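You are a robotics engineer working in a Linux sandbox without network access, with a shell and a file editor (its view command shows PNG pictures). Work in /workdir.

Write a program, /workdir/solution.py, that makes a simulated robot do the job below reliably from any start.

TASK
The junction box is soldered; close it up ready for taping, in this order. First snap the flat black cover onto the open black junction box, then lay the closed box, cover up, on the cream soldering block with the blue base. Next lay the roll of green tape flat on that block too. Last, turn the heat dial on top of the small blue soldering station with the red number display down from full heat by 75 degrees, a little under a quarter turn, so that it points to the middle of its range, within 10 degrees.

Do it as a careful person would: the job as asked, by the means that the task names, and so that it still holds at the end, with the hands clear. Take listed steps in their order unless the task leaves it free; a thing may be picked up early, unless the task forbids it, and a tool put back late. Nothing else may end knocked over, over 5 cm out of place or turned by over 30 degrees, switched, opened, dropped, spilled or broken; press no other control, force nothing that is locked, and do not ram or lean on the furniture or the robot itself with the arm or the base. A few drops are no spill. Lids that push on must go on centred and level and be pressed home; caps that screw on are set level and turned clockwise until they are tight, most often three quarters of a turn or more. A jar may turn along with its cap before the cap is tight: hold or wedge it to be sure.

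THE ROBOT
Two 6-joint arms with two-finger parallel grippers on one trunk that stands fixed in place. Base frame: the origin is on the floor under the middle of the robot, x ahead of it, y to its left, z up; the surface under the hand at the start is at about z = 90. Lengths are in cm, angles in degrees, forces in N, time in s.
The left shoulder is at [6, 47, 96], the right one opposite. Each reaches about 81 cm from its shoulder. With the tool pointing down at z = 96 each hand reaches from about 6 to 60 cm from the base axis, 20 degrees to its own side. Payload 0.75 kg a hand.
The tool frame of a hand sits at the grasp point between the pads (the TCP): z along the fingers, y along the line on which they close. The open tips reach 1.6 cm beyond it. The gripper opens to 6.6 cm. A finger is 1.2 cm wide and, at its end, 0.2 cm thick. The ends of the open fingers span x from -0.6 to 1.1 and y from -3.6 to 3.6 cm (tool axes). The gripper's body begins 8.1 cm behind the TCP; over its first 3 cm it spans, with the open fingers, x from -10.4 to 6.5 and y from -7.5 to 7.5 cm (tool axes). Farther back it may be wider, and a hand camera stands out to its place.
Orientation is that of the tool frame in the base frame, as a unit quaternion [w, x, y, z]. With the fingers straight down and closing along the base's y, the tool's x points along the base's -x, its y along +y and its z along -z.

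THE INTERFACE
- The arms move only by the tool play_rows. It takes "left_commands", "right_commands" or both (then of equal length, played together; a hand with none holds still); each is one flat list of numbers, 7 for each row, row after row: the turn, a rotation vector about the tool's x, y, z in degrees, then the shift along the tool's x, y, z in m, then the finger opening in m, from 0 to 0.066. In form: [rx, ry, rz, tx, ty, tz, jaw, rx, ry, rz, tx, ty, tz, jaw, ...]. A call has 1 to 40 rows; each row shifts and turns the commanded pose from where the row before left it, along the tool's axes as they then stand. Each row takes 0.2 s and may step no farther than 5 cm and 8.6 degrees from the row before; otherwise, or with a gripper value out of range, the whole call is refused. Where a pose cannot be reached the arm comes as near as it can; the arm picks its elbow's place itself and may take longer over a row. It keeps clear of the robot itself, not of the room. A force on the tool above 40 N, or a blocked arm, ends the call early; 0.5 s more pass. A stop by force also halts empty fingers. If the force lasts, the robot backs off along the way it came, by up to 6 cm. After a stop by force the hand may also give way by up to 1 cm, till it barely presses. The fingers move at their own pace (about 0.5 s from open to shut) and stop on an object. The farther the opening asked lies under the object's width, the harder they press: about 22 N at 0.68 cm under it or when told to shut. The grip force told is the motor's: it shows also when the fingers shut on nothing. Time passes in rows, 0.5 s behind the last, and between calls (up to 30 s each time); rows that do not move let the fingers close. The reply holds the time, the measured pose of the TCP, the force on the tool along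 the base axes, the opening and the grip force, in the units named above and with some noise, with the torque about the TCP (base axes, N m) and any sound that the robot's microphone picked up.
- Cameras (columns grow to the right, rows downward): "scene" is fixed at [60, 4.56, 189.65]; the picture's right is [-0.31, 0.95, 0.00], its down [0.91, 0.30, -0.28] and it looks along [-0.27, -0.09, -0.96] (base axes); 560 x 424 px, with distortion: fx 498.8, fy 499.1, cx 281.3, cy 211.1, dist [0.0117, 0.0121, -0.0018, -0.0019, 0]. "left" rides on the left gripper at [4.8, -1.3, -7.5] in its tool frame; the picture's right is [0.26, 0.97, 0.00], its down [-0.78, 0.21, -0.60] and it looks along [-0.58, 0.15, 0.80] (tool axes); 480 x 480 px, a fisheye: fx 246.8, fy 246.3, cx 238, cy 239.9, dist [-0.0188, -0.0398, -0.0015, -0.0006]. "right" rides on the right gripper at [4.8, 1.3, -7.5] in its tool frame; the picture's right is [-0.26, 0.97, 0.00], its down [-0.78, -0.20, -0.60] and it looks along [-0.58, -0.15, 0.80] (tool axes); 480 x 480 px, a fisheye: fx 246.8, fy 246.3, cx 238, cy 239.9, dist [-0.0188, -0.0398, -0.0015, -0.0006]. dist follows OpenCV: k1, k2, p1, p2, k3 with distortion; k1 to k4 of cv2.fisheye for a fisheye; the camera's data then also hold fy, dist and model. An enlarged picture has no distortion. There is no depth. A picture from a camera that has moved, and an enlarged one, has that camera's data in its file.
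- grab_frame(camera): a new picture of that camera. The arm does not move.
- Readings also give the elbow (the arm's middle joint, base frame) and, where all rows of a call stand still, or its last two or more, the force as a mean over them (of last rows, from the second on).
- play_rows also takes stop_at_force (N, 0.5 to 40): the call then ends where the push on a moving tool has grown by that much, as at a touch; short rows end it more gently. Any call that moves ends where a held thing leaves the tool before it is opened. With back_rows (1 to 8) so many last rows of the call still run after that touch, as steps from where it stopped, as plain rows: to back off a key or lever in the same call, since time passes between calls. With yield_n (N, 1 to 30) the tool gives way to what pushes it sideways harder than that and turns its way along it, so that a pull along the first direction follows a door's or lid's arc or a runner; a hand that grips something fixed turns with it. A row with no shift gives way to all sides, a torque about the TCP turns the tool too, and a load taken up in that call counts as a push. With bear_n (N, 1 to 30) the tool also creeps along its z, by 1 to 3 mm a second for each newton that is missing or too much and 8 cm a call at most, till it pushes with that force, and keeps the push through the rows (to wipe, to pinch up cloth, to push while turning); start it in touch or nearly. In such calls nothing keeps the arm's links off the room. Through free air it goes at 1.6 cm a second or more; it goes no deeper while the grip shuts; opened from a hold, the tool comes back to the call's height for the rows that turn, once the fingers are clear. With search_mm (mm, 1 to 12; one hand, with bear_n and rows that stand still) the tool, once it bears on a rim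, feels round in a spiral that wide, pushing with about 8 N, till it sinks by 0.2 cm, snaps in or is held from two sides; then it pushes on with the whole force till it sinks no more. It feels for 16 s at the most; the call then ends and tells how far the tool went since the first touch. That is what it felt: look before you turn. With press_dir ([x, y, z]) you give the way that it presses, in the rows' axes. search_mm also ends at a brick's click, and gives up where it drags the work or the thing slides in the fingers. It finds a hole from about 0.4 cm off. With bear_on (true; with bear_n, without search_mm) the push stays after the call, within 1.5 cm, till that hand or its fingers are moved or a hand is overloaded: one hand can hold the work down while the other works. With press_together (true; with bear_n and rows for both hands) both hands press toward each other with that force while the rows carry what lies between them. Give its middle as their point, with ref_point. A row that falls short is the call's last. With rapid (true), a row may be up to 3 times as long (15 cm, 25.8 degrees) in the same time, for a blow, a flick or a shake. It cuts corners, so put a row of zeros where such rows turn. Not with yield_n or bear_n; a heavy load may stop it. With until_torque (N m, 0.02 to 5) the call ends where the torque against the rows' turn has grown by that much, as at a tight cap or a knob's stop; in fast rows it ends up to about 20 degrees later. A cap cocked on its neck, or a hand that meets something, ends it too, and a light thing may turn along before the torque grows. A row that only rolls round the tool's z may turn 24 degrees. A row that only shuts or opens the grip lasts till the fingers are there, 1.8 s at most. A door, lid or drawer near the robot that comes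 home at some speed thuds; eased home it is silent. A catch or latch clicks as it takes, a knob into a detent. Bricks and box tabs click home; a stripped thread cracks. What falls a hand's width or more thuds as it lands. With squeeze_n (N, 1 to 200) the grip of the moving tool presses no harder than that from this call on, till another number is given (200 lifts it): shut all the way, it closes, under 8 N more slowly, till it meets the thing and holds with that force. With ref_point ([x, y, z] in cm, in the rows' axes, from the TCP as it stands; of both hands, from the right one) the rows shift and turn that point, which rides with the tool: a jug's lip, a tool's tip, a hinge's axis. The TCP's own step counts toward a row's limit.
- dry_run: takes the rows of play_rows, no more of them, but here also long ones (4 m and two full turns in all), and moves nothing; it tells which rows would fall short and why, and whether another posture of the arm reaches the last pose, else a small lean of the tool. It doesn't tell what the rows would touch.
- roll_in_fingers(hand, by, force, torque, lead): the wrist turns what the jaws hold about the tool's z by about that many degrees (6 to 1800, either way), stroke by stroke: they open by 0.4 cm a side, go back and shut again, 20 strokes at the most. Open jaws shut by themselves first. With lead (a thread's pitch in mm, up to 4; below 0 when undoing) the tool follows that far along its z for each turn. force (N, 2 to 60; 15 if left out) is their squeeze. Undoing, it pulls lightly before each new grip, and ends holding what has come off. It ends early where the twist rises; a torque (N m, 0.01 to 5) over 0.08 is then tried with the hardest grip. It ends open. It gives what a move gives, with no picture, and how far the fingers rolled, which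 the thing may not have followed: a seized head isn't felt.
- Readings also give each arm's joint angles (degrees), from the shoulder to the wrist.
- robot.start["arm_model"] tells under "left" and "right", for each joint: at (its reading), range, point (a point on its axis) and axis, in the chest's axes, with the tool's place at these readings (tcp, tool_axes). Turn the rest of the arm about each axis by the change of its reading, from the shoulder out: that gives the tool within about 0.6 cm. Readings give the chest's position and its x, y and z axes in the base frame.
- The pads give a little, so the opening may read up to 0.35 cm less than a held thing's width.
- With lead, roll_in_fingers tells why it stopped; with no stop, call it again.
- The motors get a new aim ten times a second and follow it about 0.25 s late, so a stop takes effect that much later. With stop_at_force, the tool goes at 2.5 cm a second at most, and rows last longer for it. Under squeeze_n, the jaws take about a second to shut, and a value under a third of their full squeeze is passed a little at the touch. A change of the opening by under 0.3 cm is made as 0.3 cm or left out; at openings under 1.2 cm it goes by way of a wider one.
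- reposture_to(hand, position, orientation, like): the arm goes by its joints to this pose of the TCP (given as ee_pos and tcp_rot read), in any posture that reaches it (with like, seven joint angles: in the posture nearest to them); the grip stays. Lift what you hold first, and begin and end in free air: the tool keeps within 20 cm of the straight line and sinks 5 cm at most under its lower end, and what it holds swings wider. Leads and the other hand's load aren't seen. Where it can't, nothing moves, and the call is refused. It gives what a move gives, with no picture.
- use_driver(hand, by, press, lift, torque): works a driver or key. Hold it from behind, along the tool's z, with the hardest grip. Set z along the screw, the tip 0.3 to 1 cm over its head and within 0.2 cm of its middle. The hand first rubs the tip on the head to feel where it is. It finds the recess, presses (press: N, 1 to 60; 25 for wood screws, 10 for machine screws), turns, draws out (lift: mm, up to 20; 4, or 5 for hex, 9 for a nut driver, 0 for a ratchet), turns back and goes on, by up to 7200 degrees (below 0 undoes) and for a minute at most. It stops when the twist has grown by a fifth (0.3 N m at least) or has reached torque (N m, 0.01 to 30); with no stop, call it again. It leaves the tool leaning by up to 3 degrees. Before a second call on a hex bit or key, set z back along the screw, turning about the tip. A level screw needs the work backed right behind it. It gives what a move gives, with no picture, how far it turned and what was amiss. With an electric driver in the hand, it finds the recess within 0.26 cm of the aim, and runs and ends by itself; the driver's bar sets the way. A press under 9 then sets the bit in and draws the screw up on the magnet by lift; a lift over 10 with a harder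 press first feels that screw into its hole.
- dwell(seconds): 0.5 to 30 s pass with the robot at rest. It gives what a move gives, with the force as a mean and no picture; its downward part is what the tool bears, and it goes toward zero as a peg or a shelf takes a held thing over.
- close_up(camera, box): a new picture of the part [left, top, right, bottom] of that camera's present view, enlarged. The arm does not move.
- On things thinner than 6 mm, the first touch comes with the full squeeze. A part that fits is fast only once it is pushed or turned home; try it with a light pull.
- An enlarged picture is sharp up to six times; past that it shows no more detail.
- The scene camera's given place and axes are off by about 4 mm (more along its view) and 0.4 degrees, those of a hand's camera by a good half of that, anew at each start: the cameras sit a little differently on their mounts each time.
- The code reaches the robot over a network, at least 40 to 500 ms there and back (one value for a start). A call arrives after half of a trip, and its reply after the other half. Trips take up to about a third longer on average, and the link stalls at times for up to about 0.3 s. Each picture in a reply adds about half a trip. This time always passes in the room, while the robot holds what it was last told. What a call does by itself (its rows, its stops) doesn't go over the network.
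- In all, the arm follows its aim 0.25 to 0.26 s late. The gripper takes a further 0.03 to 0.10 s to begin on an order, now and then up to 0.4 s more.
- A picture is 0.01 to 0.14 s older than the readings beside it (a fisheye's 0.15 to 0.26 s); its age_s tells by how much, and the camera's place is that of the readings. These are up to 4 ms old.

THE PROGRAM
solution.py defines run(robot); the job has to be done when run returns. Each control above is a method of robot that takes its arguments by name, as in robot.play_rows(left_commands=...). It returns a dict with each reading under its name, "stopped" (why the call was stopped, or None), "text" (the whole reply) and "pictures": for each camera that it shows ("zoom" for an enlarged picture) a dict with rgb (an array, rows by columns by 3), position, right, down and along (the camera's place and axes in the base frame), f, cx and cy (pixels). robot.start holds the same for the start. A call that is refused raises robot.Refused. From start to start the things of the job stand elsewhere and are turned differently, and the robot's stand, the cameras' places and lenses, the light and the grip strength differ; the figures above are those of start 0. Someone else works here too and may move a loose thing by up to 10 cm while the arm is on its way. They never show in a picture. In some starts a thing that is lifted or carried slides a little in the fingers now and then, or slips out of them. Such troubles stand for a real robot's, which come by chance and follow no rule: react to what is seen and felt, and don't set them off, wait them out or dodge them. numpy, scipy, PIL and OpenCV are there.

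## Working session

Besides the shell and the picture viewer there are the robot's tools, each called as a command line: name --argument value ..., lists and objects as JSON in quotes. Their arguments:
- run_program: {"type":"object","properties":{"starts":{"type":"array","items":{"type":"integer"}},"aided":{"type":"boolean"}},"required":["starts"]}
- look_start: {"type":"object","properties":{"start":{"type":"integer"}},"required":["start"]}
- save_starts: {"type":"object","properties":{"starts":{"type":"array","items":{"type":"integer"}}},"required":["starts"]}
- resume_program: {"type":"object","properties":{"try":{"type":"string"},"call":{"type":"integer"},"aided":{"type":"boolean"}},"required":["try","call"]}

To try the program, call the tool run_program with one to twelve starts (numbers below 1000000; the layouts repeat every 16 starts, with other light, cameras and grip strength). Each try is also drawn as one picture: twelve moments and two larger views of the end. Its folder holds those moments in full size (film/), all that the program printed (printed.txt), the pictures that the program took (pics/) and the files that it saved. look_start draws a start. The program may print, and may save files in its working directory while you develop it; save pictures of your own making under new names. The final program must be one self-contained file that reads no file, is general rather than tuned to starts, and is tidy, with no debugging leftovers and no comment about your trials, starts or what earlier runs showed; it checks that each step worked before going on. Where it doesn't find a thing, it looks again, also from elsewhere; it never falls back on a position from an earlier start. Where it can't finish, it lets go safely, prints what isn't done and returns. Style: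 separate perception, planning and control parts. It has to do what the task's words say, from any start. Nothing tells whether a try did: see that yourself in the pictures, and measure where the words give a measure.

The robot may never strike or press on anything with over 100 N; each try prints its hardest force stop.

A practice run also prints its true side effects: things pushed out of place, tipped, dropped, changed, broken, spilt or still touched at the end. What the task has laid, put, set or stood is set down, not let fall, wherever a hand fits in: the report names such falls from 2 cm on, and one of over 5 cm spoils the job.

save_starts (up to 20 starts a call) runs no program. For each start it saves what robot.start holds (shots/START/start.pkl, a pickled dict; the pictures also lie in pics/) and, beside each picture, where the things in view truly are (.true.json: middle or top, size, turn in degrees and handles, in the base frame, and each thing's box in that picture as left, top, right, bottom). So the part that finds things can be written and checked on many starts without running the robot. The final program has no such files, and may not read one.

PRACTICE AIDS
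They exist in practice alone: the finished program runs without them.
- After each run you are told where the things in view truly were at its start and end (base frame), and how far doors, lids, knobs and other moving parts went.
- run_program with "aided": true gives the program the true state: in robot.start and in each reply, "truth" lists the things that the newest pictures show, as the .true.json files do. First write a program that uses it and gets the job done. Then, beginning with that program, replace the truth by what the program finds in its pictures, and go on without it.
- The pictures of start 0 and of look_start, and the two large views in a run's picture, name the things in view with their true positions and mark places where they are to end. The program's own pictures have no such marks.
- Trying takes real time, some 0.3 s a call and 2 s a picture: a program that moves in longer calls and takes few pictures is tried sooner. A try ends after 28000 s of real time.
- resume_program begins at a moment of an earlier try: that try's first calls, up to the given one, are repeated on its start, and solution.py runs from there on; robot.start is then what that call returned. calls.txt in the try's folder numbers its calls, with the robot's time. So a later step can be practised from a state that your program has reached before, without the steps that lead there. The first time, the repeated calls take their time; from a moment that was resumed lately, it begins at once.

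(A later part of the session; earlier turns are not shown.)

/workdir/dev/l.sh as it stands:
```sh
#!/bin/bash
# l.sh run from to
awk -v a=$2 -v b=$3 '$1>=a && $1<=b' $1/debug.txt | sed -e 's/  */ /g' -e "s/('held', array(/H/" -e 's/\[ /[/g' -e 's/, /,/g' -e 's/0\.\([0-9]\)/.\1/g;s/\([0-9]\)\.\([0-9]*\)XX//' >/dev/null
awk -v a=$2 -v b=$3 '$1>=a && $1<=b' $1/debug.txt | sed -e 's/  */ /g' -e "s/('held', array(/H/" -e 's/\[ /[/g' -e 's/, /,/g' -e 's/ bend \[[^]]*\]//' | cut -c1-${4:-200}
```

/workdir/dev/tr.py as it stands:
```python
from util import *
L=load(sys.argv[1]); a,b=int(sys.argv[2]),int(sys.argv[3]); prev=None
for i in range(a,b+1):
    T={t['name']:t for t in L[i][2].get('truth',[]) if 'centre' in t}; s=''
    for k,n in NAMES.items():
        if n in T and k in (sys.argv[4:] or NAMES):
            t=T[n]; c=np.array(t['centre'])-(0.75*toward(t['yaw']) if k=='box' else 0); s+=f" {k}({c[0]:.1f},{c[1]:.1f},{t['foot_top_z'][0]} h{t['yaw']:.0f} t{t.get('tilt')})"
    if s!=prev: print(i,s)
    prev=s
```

run_program --starts '[12,3,7,13]' --aided true

```text
start 12: the program ran to its end; ended at 307 s after 204 calls; force stops 0; side effects: none; picture: runs/041_start12/film.png
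truly, at the start (base frame, cm): middle junction box middle [37.5, 6.9, 90.8], turned 106.0 degrees; soldering block top [58.1, 17.2, 92.0], turned -88.0 degrees; insulating tape middle [40.6, 16.8, 90.9], turned 17.0 degrees; soldering heat dial middle [68.0, -15.0, 98.5], turned to 75.0 degrees (shut -75.0, open 75.0); flux dish middle [32.0, 20.0, 91.4], turned -90.0 degrees; middle junction box lid middle [32.0, 4.0, 90.3], turned -90.0 degrees; soldering iron middle [48.7, -8.3, 95.0], turned -90.0 degrees; soldering iron cord middle [40.1, -17.2, 90.8]; soldering iron stand middle [50.7, -8.5, 93.6], turned -90.0 degrees; soldering tip cleaner middle [54.5, -1.5, 92.1], turned -90.0 degrees; soldering block middle [58.1, 17.2, 91.0], turned -88.0 degrees; test button middle [60.5, 37.5, 105.6], slid to -0.0 (shut 0.0, open 0.5); grey bench drawer middle [40.2, 15.0, 73.9], slid to 0.0 (shut 0.0, open 36.0)
truly, at the end (base frame, cm): middle junction box middle [35.1, 6.3, 90.8], turned 112.0 degrees; soldering block top [58.1, 17.2, 92.0], turned -88.0 degrees; insulating tape middle [40.6, 16.8, 90.9], turned 17.0 degrees; soldering heat dial middle [68.0, -15.0, 98.5], turned to 75.0 degrees (shut -75.0, open 75.0); flux dish middle [32.0, 20.0, 91.4], turned -90.0 degrees; soldering iron cord middle [40.1, -17.2, 90.8]; test button middle [60.5, 37.5, 105.6], slid to -0.0 (shut 0.0, open 0.5); cell tester power switch middle [60.5, 43.5, 105.7], turned to 8.0 degrees (shut 8.0, open -8.0)
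truly, parts that move: soldering heat dial turns from -75 (shut) to 75 (open) degrees: 75 at the start, 75 to 75 on the way, 75 at the end; test button slides from 0 (shut) to 5 (open) mm: -0 at the start, -0 to -0 on the way, -0 at the end; grey bench drawer slides from 0 (shut) to 360 (open) mm: 0 at the start, 0 to 0 on the way, 0 at the end; cell tester power switch turns from 8 (shut) to -8 (open) degrees: 8 at the start, 8 to 8 on the way, 8 at the end; cell tester drawer slides from 0 (shut) to 165 (open) mm: 0 at the start, 0 to 0 on the way, 0 at the end; roller dial turns from -60 (shut) to 60 (open) degrees: 0 at the start, 0 to 0 on the way, 0 at the end; main switch turns from -90 (shut) to 0 (open) degrees: 0 at the start, 0 to 0 on the way, 0 at the end; start button slides from 0 (shut) to 5 (open) mm: -0 at the start, -0 to -0 on the way, -0 at the end
Setback: forced drop
Setback: the cover is not to be seen
Setback: the cover is not to be seen
Setback: the cover is not to be seen
Setback: the cover is not to be seen
Setback: the cover is not to be seen
Setback: the cover is not to be seen
Not done: snap the cover onto the box.

start 3: the program ran to its end; ended at 240 s after 146 calls; force stops 0; side effects: none; picture: runs/041_start3/film.png
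truly, at the start (base frame, cm): middle junction box middle [41.3, 18.4, 90.8], turned 165.0 degrees; soldering block top [59.3, 20.7, 92.0], turned 82.0 degrees; insulating tape middle [41.1, 34.1, 90.9], turned -26.0 degrees; soldering heat dial middle [68.0, -10.0, 98.5], turned to 75.0 degrees (shut -75.0, open 75.0); flux dish middle [32.0, 25.0, 91.4], turned -90.0 degrees; middle junction box lid middle [32.0, 9.0, 90.3], turned -90.0 degrees; soldering iron middle [48.8, -3.3, 95.0], turned -90.0 degrees; test button middle [60.5, 42.5, 105.6], slid to -0.0 (shut 0.0, open 0.5); soldering block middle [59.3, 20.7, 91.0], turned 82.0 degrees; soldering tip cleaner middle [54.5, 3.5, 92.1], turned -90.0 degrees; soldering iron stand middle [50.8, -3.5, 93.6], turned -90.0 degrees; grey bench drawer middle [40.2, 20.0, 73.9], slid to 0.0 (shut 0.0, open 36.0); soldering iron cord middle [40.1, -12.2, 90.8]
truly, at the end (base frame, cm): middle junction box middle [44.5, 25.6, 90.8], turned 168.0 degrees; soldering block top [59.3, 20.7, 92.0], turned 82.0 degrees; insulating tape middle [41.1, 34.1, 90.9], turned -26.0 degrees; soldering heat dial middle [68.0, -10.0, 98.5], turned to 75.0 degrees (shut -75.0, open 75.0); flux dish middle [32.0, 25.0, 91.4], turned -90.0 degrees; middle junction box lid middle [45.2, 25.5, 91.8], turned -12.0 degrees; test button middle [60.5, 42.5, 105.6], slid to -0.0 (shut 0.0, open 0.5); soldering iron cord middle [40.1, -12.2, 90.8]
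truly, parts that move: soldering heat dial turns from -75 (shut) to 75 (open) degrees: 75 at the start, 75 to 75 on the way, 75 at the end; test button slides from 0 (shut) to 5 (open) mm: -0 at the start, -0 to -0 on the way, -0 at the end; grey bench drawer slides from 0 (shut) to 360 (open) mm: 0 at the start, 0 to 0 on the way, 0 at the end; cell tester power switch turns from 8 (shut) to -8 (open) degrees: 8 at the start, 8 to 8 on the way, 8 at the end; cell tester drawer slides from 0 (shut) to 165 (open) mm: 0 at the start, 0 to 0 on the way, 0 at the end; cell tester probe bars slides from 0 (shut) to 16 (open) mm: -0 at the start, -0 to -0 on the way, -0 at the end
Setback: forced drop
Setback: the fingers did not get round the cover
Setback: the fingers did not get round the box

start 7: the program ran to its end; ended at 170 s after 106 calls; force stops 0; side effects: none; picture: runs/041_start7/film.png
truly, at the start (base frame, cm): middle junction box middle [38.7, 7.5, 90.8], turned 75.0 degrees; soldering block top [61.0, 24.1, 92.0], turned -99.0 degrees; insulating tape middle [45.5, 25.3, 90.9], turned -143.0 degrees; soldering heat dial middle [68.0, -10.0, 98.5], turned to 75.0 degrees (shut -75.0, open 75.0); soldering iron cord middle [40.1, -12.2, 90.8]; soldering iron middle [48.7, -3.3, 95.0], turned -90.0 degrees; middle junction box lid middle [32.0, 9.0, 90.3], turned -90.0 degrees; flux dish middle [32.0, 25.0, 91.4], turned -90.0 degrees; soldering iron stand middle [50.7, -3.5, 93.6], turned -90.0 degrees; soldering tip cleaner middle [54.5, 3.5, 92.1], turned -90.0 degrees; test button middle [60.5, 42.5, 105.6], slid to -0.0 (shut 0.0, open 0.5); soldering block middle [61.0, 24.1, 91.0], turned -99.0 degrees; grey bench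 drawer middle [40.2, 20.0, 73.9], slid to 0.0 (shut 0.0, open 36.0); cell tester power switch middle [60.5, 48.5, 105.7], turned to 8.0 degrees (shut 8.0, open -8.0)
truly, at the end (base frame, cm): middle junction box middle [43.2, 10.0, 90.8], turned 130.0 degrees; soldering block top [61.0, 24.1, 92.0], turned -99.0 degrees; insulating tape middle [45.5, 25.3, 90.9], turned -143.0 degrees; soldering heat dial middle [68.0, -10.0, 98.5], turned to 75.0 degrees (shut -75.0, open 75.0); flux dish middle [32.0, 25.0, 91.4], turned -90.0 degrees; test button middle [60.5, 42.5, 105.6], slid to -0.0 (shut 0.0, open 0.5); cell tester power switch middle [60.5, 48.5, 105.7], turned to 8.0 degrees (shut 8.0, open -8.0); soldering iron cord middle [40.1, -12.2, 90.8]
truly, parts that move: soldering heat dial turns from -75 (shut) to 75 (open) degrees: 75 at the start, 75 to 75 on the way, 75 at the end; test button slides from 0 (shut) to 5 (open) mm: -0 at the start, -0 to -0 on the way, -0 at the end; grey bench drawer slides from 0 (shut) to 360 (open) mm: 0 at the start, 0 to 0 on the way, 0 at the end; cell tester power switch turns from 8 (shut) to -8 (open) degrees: 8 at the start, 8 to 8 on the way, 8 at the end
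Setback: forced drop

start 13: the program ran to its end; ended at 135 s after 85 calls; force stops 0; side effects: none; picture: runs/041_start13/film.png
truly, at the start (base frame, cm): middle junction box middle [40.3, 2.6, 90.8], turned 75.0 degrees; soldering block top [56.9, 19.1, 92.0], turned -74.0 degrees; insulating tape middle [40.8, 21.8, 90.9], turned 77.0 degrees; soldering heat dial middle [68.0, -15.0, 98.5], turned to 75.0 degrees (shut -75.0, open 75.0); middle junction box lid middle [32.0, 4.0, 90.3], turned -90.0 degrees; flux dish middle [32.0, 20.0, 91.4], turned -90.0 degrees; soldering iron middle [48.7, -8.3, 95.0], turned -90.0 degrees; soldering iron cord middle [40.1, -17.2, 90.8]; soldering iron stand middle [50.7, -8.5, 93.6], turned -90.0 degrees; soldering tip cleaner middle [54.5, -1.5, 92.1], turned -90.0 degrees; soldering block middle [56.9, 19.1, 91.0], turned -74.0 degrees; test button middle [60.5, 37.5, 105.6], slid to -0.0 (shut 0.0, open 0.5); cell tester power switch middle [60.5, 43.5, 105.7], turned to 8.0 degrees (shut 8.0, open -8.0); grey bench drawer middle [40.2, 15.0, 73.9], slid to 0.0 (shut 0.0, open 36.0)
truly, at the end (base frame, cm): middle junction box middle [47.1, 0.4, 90.8], turned 72.0 degrees; soldering block top [56.9, 19.1, 92.0], turned -74.0 degrees; insulating tape middle [40.8, 21.8, 90.9], turned 77.0 degrees; soldering heat dial middle [68.0, -15.0, 98.5], turned to 75.0 degrees (shut -75.0, open 75.0); flux dish middle [32.0, 20.0, 91.4], turned -90.0 degrees; soldering iron cord middle [40.1, -17.2, 90.8]; cell tester power switch middle [60.5, 43.5, 105.7], turned to 8.0 degrees (shut 8.0, open -8.0); test button middle [60.5, 37.5, 105.6], slid to -0.0 (shut 0.0, open 0.5)
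truly, parts that move: soldering heat dial turns from -75 (shut) to 75 (open) degrees: 75 at the start, 75 to 75 on the way, 75 at the end; test button slides from 0 (shut) to 5 (open) mm: -0 at the start, -0 to -0 on the way, -0 at the end; cell tester power switch turns from 8 (shut) to -8 (open) degrees: 8 at the start, 8 to 8 on the way, 8 at the end; grey bench drawer slides from 0 (shut) to 360 (open) mm: 0 at the start, 0 to 0 on the way, 0 at the end
Setback: forced drop
Setback: the box is not where it was
```

```bash
cd /workdir && for r in runs/041_*; do n=$(grep "forced drop" $r/debug.txt | awk '{print $1}'); echo == $r; bash dev/l.sh $r $n $((n+115)) 100 | grep -E "verify cover there|PLAN (box|cover)|snap|SETB|grip 0" | head -16; done; bash dev/l.sh runs/041_start12 36 48 150 | grep -E "cover|box";  python3 dev/tr.py runs/041_start12 26 45 box cover;  python3 dev/tr.py runs/041_start3 28 115 box cover
```

```text
== runs/041_start12
28 SETBACK forced drop
29 grip 0.0 0.0
60 SETBACK the cover is not to be seen
87 SETBACK the cover is not to be seen
114 SETBACK the cover is not to be seen
140 SETBACK the cover is not to be seen
== runs/041_start13
29 SETBACK forced drop
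30 grip 0.0 0.0
41 verify cover there 0.98 (36.12,3.66,90.00 h75 t0)
41 PLAN box cost 10.2 left lean 26 x 0 open 5.0 to (45.83,5.15,90.00 h134 t0)
45 SETBACK the box is not where it was
56 verify cover there 0.88 (36.06,3.65,90.00 h75 t0)
56 PLAN cover cost 5.7 left lean 47 x 1 open 5.2 to (46.65,-0.13,91.37 h72 t0)
64 grip 0.0 3.77
74 !! snap None
== runs/041_start3
31 SETBACK forced drop
32 grip 0.0 1.06
43 verify cover there 0.93 (38.78,15.66,91.26 h163 t35)
43 PLAN cover cost 3.4 left lean 26 x 0 open 5.2 to (40.55,17.80,91.37 h166 t0)
53 SETBACK the fingers did not get round the cover
63 verify cover there 0.95 (39.10,16.05,90.77 h163 t38)
63 PLAN box cost 33.5 left lean 8 x -2 open 5.0 to (43.85,24.12,90.00 h136 t0)
74 SETBACK the fingers did not get round the box
85 verify cover there 0.96 (39.57,16.40,91.08 h166 t37)
85 PLAN box cost 18.8 left lean 26 x 5 open 2.6 to (44.27,25.43,90.00 h166 t0)
97 grip 0.0 1.26
116 verify cover there 1.00 (39.50,15.54,90.00 h165 t0)
116 PLAN cover cost 0.2 left lean 10 x 0 open 5.2 to (44.31,25.43,91.37 h167 t0)
126 grip 0.0 3.79
135 !! snap None
== runs/041_start7
29 SETBACK forced drop
30 grip 0.0 0.98
43 verify cover there 0.98 (35.12,5.13,90.61 h72 t37)
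43 PLAN box cost 13.5 left lean 0 x 5 open 2.6 to (44.30,9.60,90.00 h133 t0)
54 grip 0.0 1.25
76 verify cover there 0.98 (34.49,5.40,90.00 h75 t0)
76 PLAN cover cost 0.4 left lean 10 x 0 open 5.2 to (43.85,9.42,91.37 h131 t0)
84 grip 0.0 3.79
95 !! snap None
38 see scene ['box'] box:20/132/36 NO chi 2 
38 verify box gone 0.13 (37.41,6.55,90.01 h107 t0)
39 see scene ['box'] box:184/0/2 chi 0 
39 verify box there 0.87 (35.12,5.94,90.00 h112 t0)
41 see scene ['cover'] cover:135/0/35 chi 1 
41 verify cover unclear 0.39 (25.25,3.00,90.00 h108 t0)
42 see scene ['cover'] box:50/0/0 cover:5/38/3 NO chi 0 
42 verify cover gone 0.51 (35.54,5.81,91.65 h114 t0)
43 see scene ['cover'] cover:57/28/80 NO chi 0 
43 verify cover unclear 0.44 (23.25,0.50,90.00 h90 t0)
44 see scene ['cover'] cover:56/2/91 NO chi 0 
44 verify cover unclear 0.59 (55.00,-7.00,90.00 h0 t0)
46 see left [] leftF:44/2/3 block:33/0/0 station:23/9/2 box:29/0/0 chi 4 [-0.15 0.19 -0.05 0.17 0.7 -0.19] 
46 see left ['cover'] leftF:44/2/3 block:33/0/0 station:23/9/2 cover:13/0/0 chi 1 [-0.01 0.02 0.02 -0.01 -0.03 -0.02] 
46 verify cover unclear 0.47 (35.07,5.89,91.65 h114 t0)
26  box(37.7,6.2,90.0 h106 t0) cover(36.0,4.8,92.3 h-79 t2)
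27  box(37.7,6.2,90.0 h106 t0) cover(35.9,4.9,91.6 h-80 t1)
28  box(37.7,6.2,90.0 h106 t0) cover(35.3,4.8,89.8 h-69 t37)
29  box(35.4,5.6,90.0 h112 t0) cover(25.1,2.7,90.0 h-71 t180)
32  box(35.4,5.6,90.0 h112 t0)
45  box(35.4,5.6,90.0 h112 t0) cover(25.1,2.7,90.0 h-71 t180)
28  box(42.0,18.2,90.0 h165 t0) cover(41.8,18.4,92.5 h-16 t1)
29  box(42.0,18.2,90.0 h165 t0) cover(39.9,16.5,92.4 h-7 t1)
30  box(42.0,18.2,90.0 h165 t0) cover(39.9,16.6,91.6 h-7 t2)
31  box(42.0,18.2,90.0 h165 t0) cover(40.0,15.9,89.8 h-19 t37)
32  box(41.9,17.9,90.0 h166 t0) cover(40.0,15.7,89.7 h-17 t38)
33  box(41.9,17.9,90.0 h166 t0) cover(40.0,15.7,89.8 h-18 t37)
54  box(42.0,18.0,90.0 h166 t0) cover(40.2,15.8,89.8 h-17 t37)
70  box(42.0,18.2,90.0 h167 t0) cover(40.2,15.5,89.7 h-10 t35)
71  box(41.9,18.2,90.0 h167 t0) cover(40.2,15.5,89.7 h-10 t35)
72  box(41.9,18.3,90.0 h168 t0) cover(40.2,15.5,89.7 h-8 t36)
73  box(41.9,18.5,90.0 h168 t0) cover(40.1,15.5,89.7 h-7 t35)
74  box(41.9,18.7,90.0 h168 t0) cover(40.0,15.8,89.7 h-10 t31)
75  box(42.2,19.5,90.0 h166 t0) cover(40.3,16.5,89.8 h-14 t27)
95  box(42.2,19.5,90.0 h166 t0) cover(40.4,16.3,89.8 h-14 t25)
97  box(42.2,19.5,90.0 h165 t0) cover(40.2,15.8,90.0 h-15 t0)
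98  box(42.9,22.1,91.5 h165 t0) cover(40.2,15.8,90.0 h-15 t0)
99  box(43.0,22.1,91.5 h165 t0) cover(40.2,15.8,90.0 h-15 t0)
100  box(44.9,25.6,91.7 h167 t0) cover(40.2,15.8,90.0 h-15 t0)
102  box(45.0,25.7,90.7 h168 t0) cover(40.2,15.8,90.0 h-15 t0)
103  box(45.1,25.6,90.0 h167 t0) cover(40.2,15.8,90.0 h-15 t0)
```

```bash
cd /workdir && python3 dev/final.py; python3 -m pyflakes solution.py 2>&1 | head; wc -l solution.py; grep -nE "DEV|dbg|pickle|open\(|truth|last_(fit|rank|likeness|scores|pivot)" solution.py; cp solution.py dev/solution_v2.py; diff dev/solution_v1.py solution.py | grep -c '^>'; tail -5 solution.py
```

```text
1660 lines; long: [] trailing [] 3 blanks False
unused ['_', '__init__']
[]
python3.13: No module named pyflakes
1659 solution.py
91


def run(robot):
    for step in Job(robot).run():
        print(f"Not done: {step.title}.")
```

run_program --starts '[2000,2001,2002,2003,2004,2005,2006,2007,2008,2009,2010,2011]'

```text
start 2000: the program ran to its end; ended at 203 s after 138 calls; force stops 0; side effects: none; picture: runs/042_start2000/film.png
truly, at the start (base frame, cm): middle junction box middle [39.9, 0.6, 90.8], turned -167.0 degrees; soldering block top [57.5, 14.7, 92.0], turned -91.0 degrees; insulating tape middle [43.8, 25.3, 90.9], turned 168.0 degrees; soldering heat dial middle [68.0, -15.0, 98.5], turned to 75.0 degrees (shut -75.0, open 75.0); flux dish middle [32.0, 20.0, 91.4], turned -90.0 degrees; middle junction box lid middle [32.0, 4.0, 90.3], turned -90.0 degrees; soldering iron cord middle [40.1, -17.2, 90.8]; soldering iron middle [48.8, -8.3, 95.0], turned -90.0 degrees; soldering iron stand middle [50.8, -8.5, 93.6], turned -90.0 degrees; soldering tip cleaner middle [54.5, -1.5, 92.1], turned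 -90.0 degrees; soldering block middle [57.5, 14.7, 91.0], turned -91.0 degrees; grey bench drawer middle [40.2, 15.0, 73.9], slid to 0.0 (shut 0.0, open 36.0); test button middle [60.5, 37.5, 105.6], slid to -0.0 (shut 0.0, open 0.5)
truly, at the end (base frame, cm): middle junction box middle [56.7, 11.2, 92.8], turned 134.0 degrees; soldering block top [57.5, 14.7, 92.0], turned -91.0 degrees; insulating tape middle [56.7, 19.9, 92.9], turned 164.0 degrees; soldering heat dial middle [68.0, -15.0, 98.5], turned to 1.0 degrees (shut -75.0, open 75.0); flux dish middle [32.0, 20.0, 91.4], turned -90.0 degrees; soldering iron cord middle [40.1, -17.2, 90.8]
truly, parts that move: soldering heat dial turns from -75 (shut) to 75 (open) degrees: 75 at the start, 0.7 to 75 on the way, 1 at the end; grey bench drawer slides from 0 (shut) to 360 (open) mm: 0 at the start, 0 to 0 on the way, 0 at the end; test button slides from 0 (shut) to 5 (open) mm: -0 at the start, -0 to -0 on the way, -0 at the end; cell tester power switch turns from 8 (shut) to -8 (open) degrees: 8 at the start, 8 to 8 on the way, 8 at the end; cell tester drawer slides from 0 (shut) to 165 (open) mm: 0 at the start, 0 to 0 on the way, 0 at the end; cell tester probe bars slides from 0 (shut) to 16 (open) mm: -0 at the start, -0 to -0 on the way, -0 at the end; stop button slides from 0 (shut) to 5 (open) mm: -0 at the start, -0 to -0 on the way, -0 at the end; air valve lever turns from 0 (shut) to 90 (open) degrees: 90 at the start, 90 to 90 on the way, 90 at the end
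Setback: the tape is not where it was

start 2001: the program ran to its end; ended at 236 s after 152 calls; force stops 0; side effects: none; picture: runs/042_start2001/film.png
truly, at the start (base frame, cm): middle junction box middle [40.3, 1.4, 90.8], turned -131.0 degrees; soldering block top [54.0, 14.0, 92.0], turned -92.0 degrees; insulating tape middle [39.9, 18.7, 90.9], turned -178.0 degrees; soldering heat dial middle [68.0, -15.0, 98.5], turned to 75.0 degrees (shut -75.0, open 75.0); flux dish middle [32.0, 20.0, 91.4], turned -90.0 degrees; soldering iron cord middle [40.1, -17.2, 90.8]; soldering iron middle [48.7, -8.3, 95.0], turned -90.0 degrees; middle junction box lid middle [32.0, 4.0, 90.3], turned -90.0 degrees; soldering iron stand middle [50.7, -8.5, 93.6], turned -90.0 degrees; soldering block middle [54.0, 14.0, 91.0], turned -92.0 degrees; soldering tip cleaner middle [54.5, -1.5, 92.1], turned -90.0 degrees; test button middle [60.5, 37.5, 105.6], slid to -0.0 (shut 0.0, open 0.5); grey bench drawer middle [40.2, 15.0, 73.9], slid to 0.0 (shut 0.0, open 36.0); cell tester power switch middle [60.5, 43.5, 105.7], turned to 8.0 degrees (shut 8.0, open -8.0)
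truly, at the end (base frame, cm): middle junction box middle [53.9, 9.5, 92.8], turned -47.0 degrees; soldering block top [54.0, 14.0, 92.0], turned -92.0 degrees; insulating tape middle [53.3, 19.0, 92.9], turned -160.0 degrees; soldering heat dial middle [68.0, -15.0, 98.5], turned to 1.2 degrees (shut -75.0, open 75.0); flux dish middle [32.0, 20.0, 91.4], turned -90.0 degrees; soldering iron cord middle [40.1, -17.2, 90.8]; cell tester power switch middle [60.5, 43.5, 105.7], turned to 8.0 degrees (shut 8.0, open -8.0); test button middle [60.5, 37.5, 105.6], slid to -0.0 (shut 0.0, open 0.5)
truly, parts that move: soldering heat dial turns from -75 (shut) to 75 (open) degrees: 75 at the start, 1.2 to 75 on the way, 1.2 at the end; test button slides from 0 (shut) to 5 (open) mm: -0 at the start, -0 to -0 on the way, -0 at the end; grey bench drawer slides from 0 (shut) to 360 (open) mm: 0 at the start, 0 to 0 on the way, 0 at the end; cell tester power switch turns from 8 (shut) to -8 (open) degrees: 8 at the start, 8 to 8 on the way, 8 at the end; cell tester drawer slides from 0 (shut) to 165 (open) mm: 0 at the start, 0 to 0 on the way, 0 at the end; cell tester probe bars slides from 0 (shut) to 16 (open) mm: -0 at the start, -0 to -0 on the way, -0 at the end; air valve lever turns from 0 (shut) to 90 (open) degrees: 90 at the start, 90 to 90 on the way, 90 at the end
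Setback: the box is not where it was

start 2002: the program ran to its end; ended at 230 s after 172 calls; force stops 0; side effects: none; picture: runs/042_start2002/film.png
truly, at the start (base frame, cm): middle junction box middle [39.6, -1.2, 90.8], turned 13.0 degrees; soldering block top [57.3, 11.4, 92.0], turned 79.0 degrees; insulating tape middle [41.0, 11.8, 90.9], turned -81.0 degrees; soldering heat dial middle [68.0, -20.0, 98.5], turned to 75.0 degrees (shut -75.0, open 75.0); flux dish middle [32.0, 15.0, 91.4], turned -90.0 degrees; middle junction box lid middle [32.0, -1.0, 90.3], turned -90.0 degrees; soldering iron middle [48.7, -13.3, 95.0], turned -90.0 degrees; soldering iron cord middle [40.1, -22.2, 90.8]; soldering iron stand middle [50.7, -13.5, 93.6], turned -90.0 degrees; soldering tip cleaner middle [54.5, -6.5, 92.1], turned -90.0 degrees; soldering block middle [57.3, 11.4, 91.0], turned 79.0 degrees; test button middle [60.5, 32.5, 105.6], slid to -0.0 (shut 0.0, open 0.5); grey bench drawer middle [40.2, 10.0, 73.9], slid to 0.0 (shut 0.0, open 36.0); cell tester power switch middle [60.5, 38.5, 105.7], turned to 8.0 degrees (shut 8.0, open -8.0); cell tester drawer middle [60.2, 42.5, 93.1], slid to 0.0 (shut 0.0, open 16.5); cell tester middle [63.5, 42.5, 97.5], turned -90.0 degrees
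truly, at the end (base frame, cm): middle junction box middle [56.8, 6.8, 92.8], turned -55.0 degrees; soldering block top [57.3, 11.4, 92.0], turned 79.0 degrees; insulating tape middle [57.1, 16.6, 92.9], turned -68.0 degrees; soldering heat dial middle [68.0, -20.0, 98.5], turned to 0.2 degrees (shut -75.0, open 75.0); soldering iron cord middle [40.1, -22.2, 90.8]; flux dish middle [32.0, 15.0, 91.4], turned -90.0 degrees; soldering iron middle [48.7, -13.3, 95.0], turned -90.0 degrees
truly, parts that move: soldering heat dial turns from -75 (shut) to 75 (open) degrees: 75 at the start, 0.2 to 75 on the way, 0.2 at the end; test button slides from 0 (shut) to 5 (open) mm: -0 at the start, -0 to -0 on the way, -0 at the end; grey bench drawer slides from 0 (shut) to 360 (open) mm: 0 at the start, 0 to 0 on the way, 0 at the end; cell tester power switch turns from 8 (shut) to -8 (open) degrees: 8 at the start, 8 to 8 on the way, 8 at the end; cell tester drawer slides from 0 (shut) to 165 (open) mm: 0 at the start, 0 to 0 on the way, 0 at the end; air valve lever turns from 0 (shut) to 90 (open) degrees: 90 at the start, 90 to 90 on the way, 90 at the end
Setback: the cover is not where it was

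start 2003: the program ran to its end; ended at 212 s after 133 calls; force stops 0; side effects: none; picture: runs/042_start2003/film.png
truly, at the start (base frame, cm): middle junction box middle [41.3, 18.4, 90.8], turned 165.0 degrees; soldering block top [59.3, 20.7, 92.0], turned 82.0 degrees; insulating tape middle [41.1, 34.1, 90.9], turned -26.0 degrees; soldering heat dial middle [68.0, -10.0, 98.5], turned to 75.0 degrees (shut -75.0, open 75.0); soldering iron cord middle [40.1, -12.2, 90.8]; soldering iron middle [48.7, -3.3, 95.0], turned -90.0 degrees; flux dish middle [32.0, 25.0, 91.4], turned -90.0 degrees; middle junction box lid middle [32.0, 9.0, 90.3], turned -90.0 degrees; soldering iron stand middle [50.7, -3.5, 93.6], turned -90.0 degrees; soldering tip cleaner middle [54.5, 3.5, 92.1], turned -90.0 degrees; soldering block middle [59.3, 20.7, 91.0], turned 82.0 degrees; test button middle [60.5, 42.5, 105.6], slid to -0.0 (shut 0.0, open 0.5); grey bench drawer middle [40.2, 20.0, 73.9], slid to 0.0 (shut 0.0, open 36.0); cell tester power switch middle [60.5, 48.5, 105.7], turned to 8.0 degrees (shut 8.0, open -8.0)
truly, at the end (base frame, cm): middle junction box middle [57.9, 17.1, 92.8], turned 127.0 degrees; soldering block top [59.3, 20.7, 92.0], turned 82.0 degrees; insulating tape middle [59.8, 24.4, 92.9], turned -9.0 degrees; soldering heat dial middle [68.0, -10.0, 98.5], turned to 0.5 degrees (shut -75.0, open 75.0); flux dish middle [32.0, 25.0, 91.4], turned -90.0 degrees; test button middle [60.5, 42.5, 105.6], slid to -0.0 (shut 0.0, open 0.5); cell tester power switch middle [60.5, 48.5, 105.7], turned to 8.0 degrees (shut 8.0, open -8.0); soldering iron cord middle [40.1, -12.2, 90.8]
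truly, parts that move: soldering heat dial turns from -75 (shut) to 75 (open) degrees: 75 at the start, 0.5 to 75 on the way, 0.5 at the end; test button slides from 0 (shut) to 5 (open) mm: -0 at the start, -0 to -0 on the way, -0 at the end; grey bench drawer slides from 0 (shut) to 360 (open) mm: 0 at the start, 0 to 0 on the way, 0 at the end; cell tester power switch turns from 8 (shut) to -8 (open) degrees: 8 at the start, 8 to 8 on the way, 8 at the end; cell tester drawer slides from 0 (shut) to 165 (open) mm: 0 at the start, 0 to 0 on the way, 0 at the end; cell tester probe bars slides from 0 (shut) to 16 (open) mm: -0 at the start, -0 to -0 on the way, -0 at the end; stop button slides from 0 (shut) to 5 (open) mm: -0 at the start, -0 to -0 on the way, -0 at the end; start button slides from 0 (shut) to 5 (open) mm: -0 at the start, -0 to -0 on the way, -0 at the end

start 2004: the program ran to its end; ended at 182 s after 134 calls; force stops 0; side effects: none; picture: runs/042_start2004/film.png
truly, at the start (base frame, cm): middle junction box middle [38.4, -2.8, 90.8], turned -59.0 degrees; soldering block top [57.6, 8.3, 92.0], turned -171.0 degrees; insulating tape middle [39.8, 8.6, 90.9], turned 88.0 degrees; soldering heat dial middle [68.0, -25.0, 98.5], turned to 75.0 degrees (shut -75.0, open 75.0); flux dish middle [32.0, 10.0, 91.4], turned -90.0 degrees; middle junction box lid middle [32.0, -6.0, 90.3], turned -90.0 degrees; soldering iron middle [48.7, -18.3, 95.0], turned -90.0 degrees; soldering iron cord middle [40.1, -27.2, 90.8]; soldering iron stand middle [50.7, -18.5, 93.6], turned -90.0 degrees; soldering tip cleaner middle [54.5, -11.5, 92.1], turned -90.0 degrees; soldering block middle [57.6, 8.3, 91.0], turned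 -171.0 degrees; grey bench drawer middle [40.2, 5.0, 73.9], slid to 0.0 (shut 0.0, open 36.0); test button middle [60.5, 27.5, 105.6], slid to -0.0 (shut 0.0, open 0.5); cell tester power switch middle [60.5, 33.5, 105.7], turned to 8.0 degrees (shut 8.0, open -8.0)
truly, at the end (base frame, cm): middle junction box middle [60.9, 9.4, 92.8], turned -36.0 degrees; soldering block top [57.6, 8.3, 92.0], turned -171.0 degrees; insulating tape middle [52.6, 8.4, 92.9], turned 59.0 degrees; soldering heat dial middle [68.0, -25.0, 98.5], turned to 1.3 degrees (shut -75.0, open 75.0); soldering iron cord middle [40.1, -27.2, 90.8]; soldering iron middle [48.7, -18.3, 95.0], turned -90.0 degrees; flux dish middle [32.0, 10.0, 91.4], turned -90.0 degrees
truly, parts that move: soldering heat dial turns from -75 (shut) to 75 (open) degrees: 75 at the start, 0.1 to 75 on the way, 1.3 at the end; grey bench drawer slides from 0 (shut) to 360 (open) mm: 0 at the start, 0 to 0 on the way, 0 at the end; test button slides from 0 (shut) to 5 (open) mm: -0 at the start, -0 to -0 on the way, -0 at the end; cell tester power switch turns from 8 (shut) to -8 (open) degrees: 8 at the start, 8 to 8 on the way, 8 at the end; cell tester drawer slides from 0 (shut) to 165 (open) mm: 0 at the start, 0 to 0 on the way, 0 at the end; stop button slides from 0 (shut) to 5 (open) mm: -0 at the start, -0 to -0 on the way, -0 at the end; cell tester probe bars slides from 0 (shut) to 16 (open) mm: -0 at the start, -0 to -0 on the way, -0 at the end; air valve lever turns from 0 (shut) to 90 (open) degrees: 90 at the start, 90 to 90 on the way, 90 at the end

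start 2005: the program ran to its end; ended at 173 s after 129 calls; force stops 0; side effects: none; picture: runs/042_start2005/film.png
truly, at the start (base frame, cm): middle junction box middle [43.6, 2.9, 90.8], turned -67.0 degrees; soldering block top [59.0, 14.0, 92.0], turned -92.0 degrees; insulating tape middle [45.5, 12.8, 90.9], turned 96.0 degrees; soldering heat dial middle [73.0, -15.0, 98.5], turned to 75.0 degrees (shut -75.0, open 75.0); flux dish middle [37.0, 20.0, 91.4], turned -90.0 degrees; middle junction box lid middle [37.0, 4.0, 90.3], turned -90.0 degrees; soldering iron cord middle [45.1, -17.2, 90.8]; soldering iron middle [53.7, -8.3, 95.0], turned -90.0 degrees; soldering iron stand middle [55.7, -8.5, 93.6], turned -90.0 degrees; soldering block middle [59.0, 14.0, 91.0], turned -92.0 degrees; soldering tip cleaner middle [59.5, -1.5, 92.1], turned -90.0 degrees; test button middle [65.5, 37.5, 105.6], slid to -0.0 (shut 0.0, open 0.5); grey bench drawer middle [45.2, 15.0, 73.9], slid to 0.0 (shut 0.0, open 36.0); cell tester power switch middle [65.5, 43.5, 105.7], turned to 8.0 degrees (shut 8.0, open -8.0)
truly, at the end (base frame, cm): middle junction box middle [59.2, 10.7, 92.8], turned -32.0 degrees; soldering block top [59.0, 14.0, 92.0], turned -92.0 degrees; insulating tape middle [57.9, 19.0, 92.9], turned 81.0 degrees; soldering heat dial middle [73.0, -15.0, 98.5], turned to 1.2 degrees (shut -75.0, open 75.0); flux dish middle [37.0, 20.0, 91.4], turned -90.0 degrees; soldering iron cord middle [45.1, -17.2, 90.8]
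truly, parts that move: soldering heat dial turns from -75 (shut) to 75 (open) degrees: 75 at the start, 0.7 to 75 on the way, 1.2 at the end; test button slides from 0 (shut) to 5 (open) mm: -0 at the start, -0 to -0 on the way, -0 at the end; grey bench drawer slides from 0 (shut) to 360 (open) mm: 0 at the start, 0 to 0 on the way, 0 at the end; cell tester power switch turns from 8 (shut) to -8 (open) degrees: 8 at the start, 8 to 8 on the way, 8 at the end; cell tester drawer slides from 0 (shut) to 165 (open) mm: 0 at the start, 0 to 0 on the way, 0 at the end; air valve lever turns from 0 (shut) to 90 (open) degrees: 90 at the start, 90 to 90 on the way, 90 at the end

start 2006: the program ran to its end; ended at 176 s after 129 calls; force stops 0; side effects: none; picture: runs/042_start2006/film.png
truly, at the start (base frame, cm): middle junction box middle [36.1, 0.8, 90.8], turned 93.0 degrees; soldering block top [54.0, 14.0, 92.0], turned -92.0 degrees; insulating tape middle [41.0, 18.8, 90.9], turned 106.0 degrees; soldering heat dial middle [68.0, -15.0, 98.5], turned to 75.0 degrees (shut -75.0, open 75.0); flux dish middle [32.0, 20.0, 91.4], turned -90.0 degrees; middle junction box lid middle [32.0, 4.0, 90.3], turned -90.0 degrees; soldering iron middle [48.7, -8.3, 95.0], turned -90.0 degrees; soldering iron cord middle [40.1, -17.2, 90.8]; soldering block middle [54.0, 14.0, 91.0], turned -92.0 degrees; soldering iron stand middle [50.7, -8.5, 93.6], turned -90.0 degrees; soldering tip cleaner middle [54.5, -1.5, 92.1], turned -90.0 degrees; test button middle [60.5, 37.5, 105.6], slid to -0.0 (shut 0.0, open 0.5); grey bench drawer middle [40.2, 15.0, 73.9], slid to 0.0 (shut 0.0, open 36.0); cell tester power switch middle [60.5, 43.5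, 105.7], turned to 8.0 degrees (shut 8.0, open -8.0)
truly, at the end (base frame, cm): middle junction box middle [52.9, 10.6, 92.8], turned 133.0 degrees; soldering block top [54.0, 14.0, 92.0], turned -92.0 degrees; insulating tape middle [53.1, 19.0, 92.9], turned 125.0 degrees; soldering heat dial middle [68.0, -15.0, 98.5], turned to -0.0 degrees (shut -75.0, open 75.0); flux dish middle [32.0, 20.0, 91.4], turned -90.0 degrees; soldering iron cord middle [40.1, -17.2, 90.8]; cell tester power switch middle [60.5, 43.5, 105.7], turned to 8.0 degrees (shut 8.0, open -8.0); test button middle [60.5, 37.5, 105.6], slid to -0.0 (shut 0.0, open 0.5)
truly, parts that move: soldering heat dial turns from -75 (shut) to 75 (open) degrees: 75 at the start, -0 to 75 on the way, -0 at the end; test button slides from 0 (shut) to 5 (open) mm: -0 at the start, -0 to -0 on the way, -0 at the end; grey bench drawer slides from 0 (shut) to 360 (open) mm: 0 at the start, 0 to 0 on the way, 0 at the end; cell tester power switch turns from 8 (shut) to -8 (open) degrees: 8 at the start, 8 to 8 on the way, 8 at the end; cell tester drawer slides from 0 (shut) to 165 (open) mm: 0 at the start, 0 to 0 on the way, 0 at the end; cell tester probe bars slides from 0 (shut) to 16 (open) mm: -0 at the start, -0 to -0 on the way, -0 at the end; air valve lever turns from 0 (shut) to 90 (open) degrees: 90 at the start, 90 to 90 on the way, 90 at the end

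start 2007: the program ran to its end; ended at 186 s after 140 calls; force stops 0; side effects: none; picture: runs/042_start2007/film.png
truly, at the start (base frame, cm): middle junction box middle [38.7, 7.5, 90.8], turned 75.0 degrees; soldering block top [61.0, 24.1, 92.0], turned -99.0 degrees; insulating tape middle [45.5, 25.3, 90.9], turned -143.0 degrees; soldering heat dial middle [68.0, -10.0, 98.5], turned to 75.0 degrees (shut -75.0, open 75.0); flux dish middle [32.0, 25.0, 91.4], turned -90.0 degrees; middle junction box lid middle [32.0, 9.0, 90.3], turned -90.0 degrees; soldering iron middle [48.7, -3.3, 95.0], turned -90.0 degrees; soldering iron cord middle [40.1, -12.2, 90.8]; test button middle [60.5, 42.5, 105.6], slid to -0.0 (shut 0.0, open 0.5); soldering iron stand middle [50.7, -3.5, 93.6], turned -90.0 degrees; cell tester power switch middle [60.5, 48.5, 105.7], turned to 8.0 degrees (shut 8.0, open -8.0); soldering block middle [61.0, 24.1, 91.0], turned -99.0 degrees; soldering tip cleaner middle [54.5, 3.5, 92.1], turned -90.0 degrees; cell tester drawer middle [60.2, 52.5, 93.1], slid to 0.0 (shut 0.0, open 16.5); cell tester middle [63.5, 52.5, 97.5], turned -90.0 degrees; grey bench drawer middle [40.2, 20.0, 73.9], slid to 0.0 (shut 0.0, open 36.0)
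truly, at the end (base frame, cm): middle junction box middle [59.1, 21.0, 92.8], turned 126.0 degrees; soldering block top [61.0, 24.1, 92.0], turned -99.0 degrees; insulating tape middle [62.8, 27.9, 92.9], turned -123.0 degrees; soldering heat dial middle [68.0, -10.0, 98.5], turned to 0.8 degrees (shut -75.0, open 75.0); flux dish middle [32.0, 25.0, 91.4], turned -90.0 degrees; soldering iron cord middle [40.1, -12.2, 90.8]
truly, parts that move: soldering heat dial turns from -75 (shut) to 75 (open) degrees: 75 at the start, 0.8 to 75 on the way, 0.8 at the end; test button slides from 0 (shut) to 5 (open) mm: -0 at the start, -0 to -0 on the way, -0 at the end; cell tester power switch turns from 8 (shut) to -8 (open) degrees: 8 at the start, 8 to 8 on the way, 8 at the end; cell tester drawer slides from 0 (shut) to 165 (open) mm: 0 at the start, 0 to 0 on the way, 0 at the end; grey bench drawer slides from 0 (shut) to 360 (open) mm: 0 at the start, 0 to 0 on the way, 0 at the end; cell tester probe bars slides from 0 (shut) to 16 (open) mm: -0 at the start, -0 to -0 on the way, -0 at the end; air valve lever turns from 0 (shut) to 90 (open) degrees: 90 at the start, 90 to 90 on the way, 90 at the end
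Setback: the tape is not where it was

start 2008: the program ran to its end; ended at 175 s after 125 calls; force stops 0; side effects: none; picture: runs/042_start2008/film.png
truly, at the start (base frame, cm): middle junction box middle [42.5, 5.4, 90.8], turned 142.0 degrees; soldering block top [57.9, 16.7, 92.0], turned 86.0 degrees; insulating tape middle [31.7, 11.7, 90.9], turned 95.0 degrees; soldering heat dial middle [68.0, -15.0, 98.5], turned to 75.0 degrees (shut -75.0, open 75.0); flux dish middle [32.0, 20.0, 91.4], turned -90.0 degrees; middle junction box lid middle [32.0, 4.0, 90.3], turned -90.0 degrees; soldering iron middle [48.8, -8.3, 95.0], turned -90.0 degrees; soldering iron cord middle [40.1, -17.2, 90.8]; soldering iron stand middle [50.8, -8.5, 93.6], turned -90.0 degrees; soldering tip cleaner middle [54.5, -1.5, 92.1], turned -90.0 degrees; soldering block middle [57.9, 16.7, 91.0], turned 86.0 degrees; test button middle [60.5, 37.5, 105.6], slid to -0.0 (shut 0.0, open 0.5); grey bench drawer middle [40.2, 15.0, 73.9], slid to 0.0 (shut 0.0, open 36.0); cell tester power switch middle [60.5, 43.5, 105.7], turned to 8.0 degrees (shut 8.0, open -8.0)
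truly, at the end (base frame, cm): middle junction box middle [56.9, 13.3, 92.8], turned 131.0 degrees; soldering block top [57.9, 16.7, 92.0], turned 86.0 degrees; insulating tape middle [57.1, 22.7, 92.9], turned 135.0 degrees; soldering heat dial middle [68.0, -15.0, 98.5], turned to -0.1 degrees (shut -75.0, open 75.0); flux dish middle [32.0, 20.0, 91.4], turned -90.0 degrees; soldering iron cord middle [40.1, -17.2, 90.8]; cell tester power switch middle [60.5, 43.5, 105.7], turned to 8.0 degrees (shut 8.0, open -8.0); test button middle [60.5, 37.5, 105.6], slid to -0.0 (shut 0.0, open 0.5)
truly, parts that move: soldering heat dial turns from -75 (shut) to 75 (open) degrees: 75 at the start, -0.4 to 75 on the way, -0.1 at the end; test button slides from 0 (shut) to 5 (open) mm: -0 at the start, -0 to -0 on the way, -0 at the end; grey bench drawer slides from 0 (shut) to 360 (open) mm: 0 at the start, 0 to 0 on the way, 0 at the end; cell tester power switch turns from 8 (shut) to -8 (open) degrees: 8 at the start, 8 to 8 on the way, 8 at the end; cell tester drawer slides from 0 (shut) to 165 (open) mm: 0 at the start, 0 to 0 on the way, 0 at the end; air valve lever turns from 0 (shut) to 90 (open) degrees: 90 at the start, 90 to 90 on the way, 90 at the end

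start 2009: the program ran to its end; ended at 209 s after 142 calls; force stops 0; side effects: none; picture: runs/042_start2009/film.png
truly, at the start (base frame, cm): middle junction box middle [38.8, 3.0, 90.8], turned -92.0 degrees; soldering block top [54.0, 14.0, 92.0], turned -92.0 degrees; insulating tape middle [41.4, 12.8, 90.9], turned -95.0 degrees; soldering heat dial middle [68.0, -15.0, 98.5], turned to 75.0 degrees (shut -75.0, open 75.0); flux dish middle [32.0, 20.0, 91.4], turned -90.0 degrees; middle junction box lid middle [32.0, 4.0, 90.3], turned -90.0 degrees; soldering iron middle [48.8, -8.3, 95.0], turned -90.0 degrees; soldering iron cord middle [40.1, -17.2, 90.8]; soldering iron stand middle [50.8, -8.5, 93.6], turned -90.0 degrees; soldering block middle [54.0, 14.0, 91.0], turned -92.0 degrees; soldering tip cleaner middle [54.5, -1.5, 92.1], turned -90.0 degrees; test button middle [60.5, 37.5, 105.6], slid to -0.0 (shut 0.0, open 0.5); grey bench drawer middle [40.2, 15.0, 73.9], slid to 0.0 (shut 0.0, open 36.0); cell tester power switch middle [60.5, 43.5, 105.7], turned to 8.0 degrees (shut 8.0, open -8.0); cell tester drawer middle [60.2, 47.5, 93.1], slid to 0.0 (shut 0.0, open 16.5)
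truly, at the end (base frame, cm): middle junction box middle [54.1, 9.4, 92.8], turned -46.0 degrees; soldering block top [54.0, 14.0, 92.0], turned -92.0 degrees; insulating tape middle [53.3, 17.9, 92.9], turned -48.0 degrees; soldering heat dial middle [68.0, -15.0, 98.5], turned to 0.2 degrees (shut -75.0, open 75.0); flux dish middle [32.0, 20.0, 91.4], turned -90.0 degrees; soldering iron cord middle [40.1, -17.2, 90.8]
truly, parts that move: soldering heat dial turns from -75 (shut) to 75 (open) degrees: 75 at the start, -0.1 to 75 on the way, 0.2 at the end; test button slides from 0 (shut) to 5 (open) mm: -0 at the start, -0 to -0 on the way, -0 at the end; grey bench drawer slides from 0 (shut) to 360 (open) mm: 0 at the start, 0 to 0 on the way, 0 at the end; cell tester power switch turns from 8 (shut) to -8 (open) degrees: 8 at the start, 8 to 8 on the way, 8 at the end; cell tester drawer slides from 0 (shut) to 165 (open) mm: 0 at the start, 0 to 0 on the way, 0 at the end; stop button slides from 0 (shut) to 5 (open) mm: -0 at the start, -0 to -0 on the way, -0 at the end; start button slides from 0 (shut) to 5 (open) mm: -0 at the start, -0 to -0 on the way, -0 at the end; air valve lever turns from 0 (shut) to 90 (open) degrees: 90 at the start, 90 to 90 on the way, 90 at the end
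Setback: the tape is not where it was

start 2010: the program ran to its end; ended at 208 s after 144 calls; force stops 0; side effects: none; picture: runs/042_start2010/film.png
truly, at the start (base frame, cm): middle junction box middle [35.9, -7.9, 90.8], turned 20.0 degrees; soldering block top [59.0, 9.0, 92.0], turned -92.0 degrees; insulating tape middle [42.6, 24.4, 90.9], turned 81.0 degrees; soldering heat dial middle [73.0, -20.0, 98.5], turned to 75.0 degrees (shut -75.0, open 75.0); flux dish middle [37.0, 15.0, 91.4], turned -90.0 degrees; middle junction box lid middle [37.0, -1.0, 90.3], turned -90.0 degrees; soldering iron middle [53.7, -13.3, 95.0], turned -90.0 degrees; soldering iron cord middle [45.1, -22.2, 90.8]; soldering iron stand middle [55.7, -13.5, 93.6], turned -90.0 degrees; soldering tip cleaner middle [59.5, -6.5, 92.1], turned -90.0 degrees; soldering block middle [59.0, 9.0, 91.0], turned -92.0 degrees; grey bench drawer middle [45.2, 10.0, 73.9], slid to 0.0 (shut 0.0, open 36.0); test button middle [65.5, 32.5, 105.6], slid to -0.0 (shut 0.0, open 0.5)
truly, at the end (base frame, cm): middle junction box middle [58.2, 3.3, 92.8], turned 27.0 degrees; soldering block top [59.0, 9.0, 92.0], turned -92.0 degrees; insulating tape middle [57.9, 14.0, 92.9], turned 57.0 degrees; soldering heat dial middle [73.0, -20.0, 98.5], turned to 0.1 degrees (shut -75.0, open 75.0); flux dish middle [37.0, 15.0, 91.4], turned -90.0 degrees; soldering iron cord middle [45.1, -22.2, 90.8]
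truly, parts that move: soldering heat dial turns from -75 (shut) to 75 (open) degrees: 75 at the start, 0 to 75 on the way, 0.1 at the end; grey bench drawer slides from 0 (shut) to 360 (open) mm: 0 at the start, 0 to 0 on the way, 0 at the end; test button slides from 0 (shut) to 5 (open) mm: -0 at the start, -0 to -0 on the way, -0 at the end; cell tester power switch turns from 8 (shut) to -8 (open) degrees: 8 at the start, 8 to 8 on the way, 8 at the end; cell tester drawer slides from 0 (shut) to 165 (open) mm: 0 at the start, 0 to 0 on the way, 0 at the end; cell tester probe bars slides from 0 (shut) to 16 (open) mm: -0 at the start, -0 to -0 on the way, -0 at the end; air valve lever turns from 0 (shut) to 90 (open) degrees: 90 at the start, 90 to 90 on the way, 90 at the end
Setback: the tape is not where it was

start 2011: the program ran to its end; ended at 183 s after 127 calls; force stops 0; side effects: none; picture: runs/042_start2011/film.png
truly, at the start (base frame, cm): middle junction box middle [44.2, 1.5, 90.8], turned 71.0 degrees; soldering block top [59.0, 9.0, 92.0], turned -92.0 degrees; insulating tape middle [46.0, 11.0, 90.9], turned -90.0 degrees; soldering heat dial middle [73.0, -20.0, 98.5], turned to 75.0 degrees (shut -75.0, open 75.0); flux dish middle [37.0, 15.0, 91.4], turned -90.0 degrees; middle junction box lid middle [37.0, -1.0, 90.3], turned -90.0 degrees; soldering iron cord middle [45.1, -22.2, 90.8]; soldering iron middle [53.8, -13.3, 95.0], turned -90.0 degrees; soldering iron stand middle [55.8, -13.5, 93.6], turned -90.0 degrees; soldering tip cleaner middle [59.5, -6.5, 92.1], turned -90.0 degrees; soldering block middle [59.0, 9.0, 91.0], turned -92.0 degrees; grey bench drawer middle [45.2, 10.0, 73.9],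 slid to 0.0 (shut 0.0, open 36.0); test button middle [65.5, 32.5, 105.6], slid to -0.0 (shut 0.0, open 0.5)
truly, at the end (base frame, cm): middle junction box middle [58.3, 5.5, 92.8], turned 133.0 degrees; soldering block top [59.0, 9.0, 92.0], turned -92.0 degrees; insulating tape middle [58.2, 14.0, 92.9], turned -69.0 degrees; soldering heat dial middle [73.0, -20.0, 98.5], turned to 1.1 degrees (shut -75.0, open 75.0); flux dish middle [37.0, 15.0, 91.4], turned -90.0 degrees; soldering iron cord middle [45.1, -22.2, 90.8]
truly, parts that move: soldering heat dial turns from -75 (shut) to 75 (open) degrees: 75 at the start, 0.2 to 75 on the way, 1.1 at the end; grey bench drawer slides from 0 (shut) to 360 (open) mm: 0 at the start, 0 to 0 on the way, 0 at the end; test button slides from 0 (shut) to 5 (open) mm: -0 at the start, -0 to -0 on the way, -0 at the end; cell tester power switch turns from 8 (shut) to -8 (open) degrees: 8 at the start, 8 to 8 on the way, 8 at the end; cell tester drawer slides from 0 (shut) to 165 (open) mm: 0 at the start, 0 to 0 on the way, 0 at the end; cell tester probe bars slides from 0 (shut) to 16 (open) mm: -0 at the start, -0 to -0 on the way, -0 at the end; stop button slides from 0 (shut) to 5 (open) mm: -0 at the start, -0 to -0 on the way, -0 at the end; air valve lever turns from 0 (shut) to 90 (open) degrees: 90 at the start, 90 to 90 on the way, 90 at the end
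```

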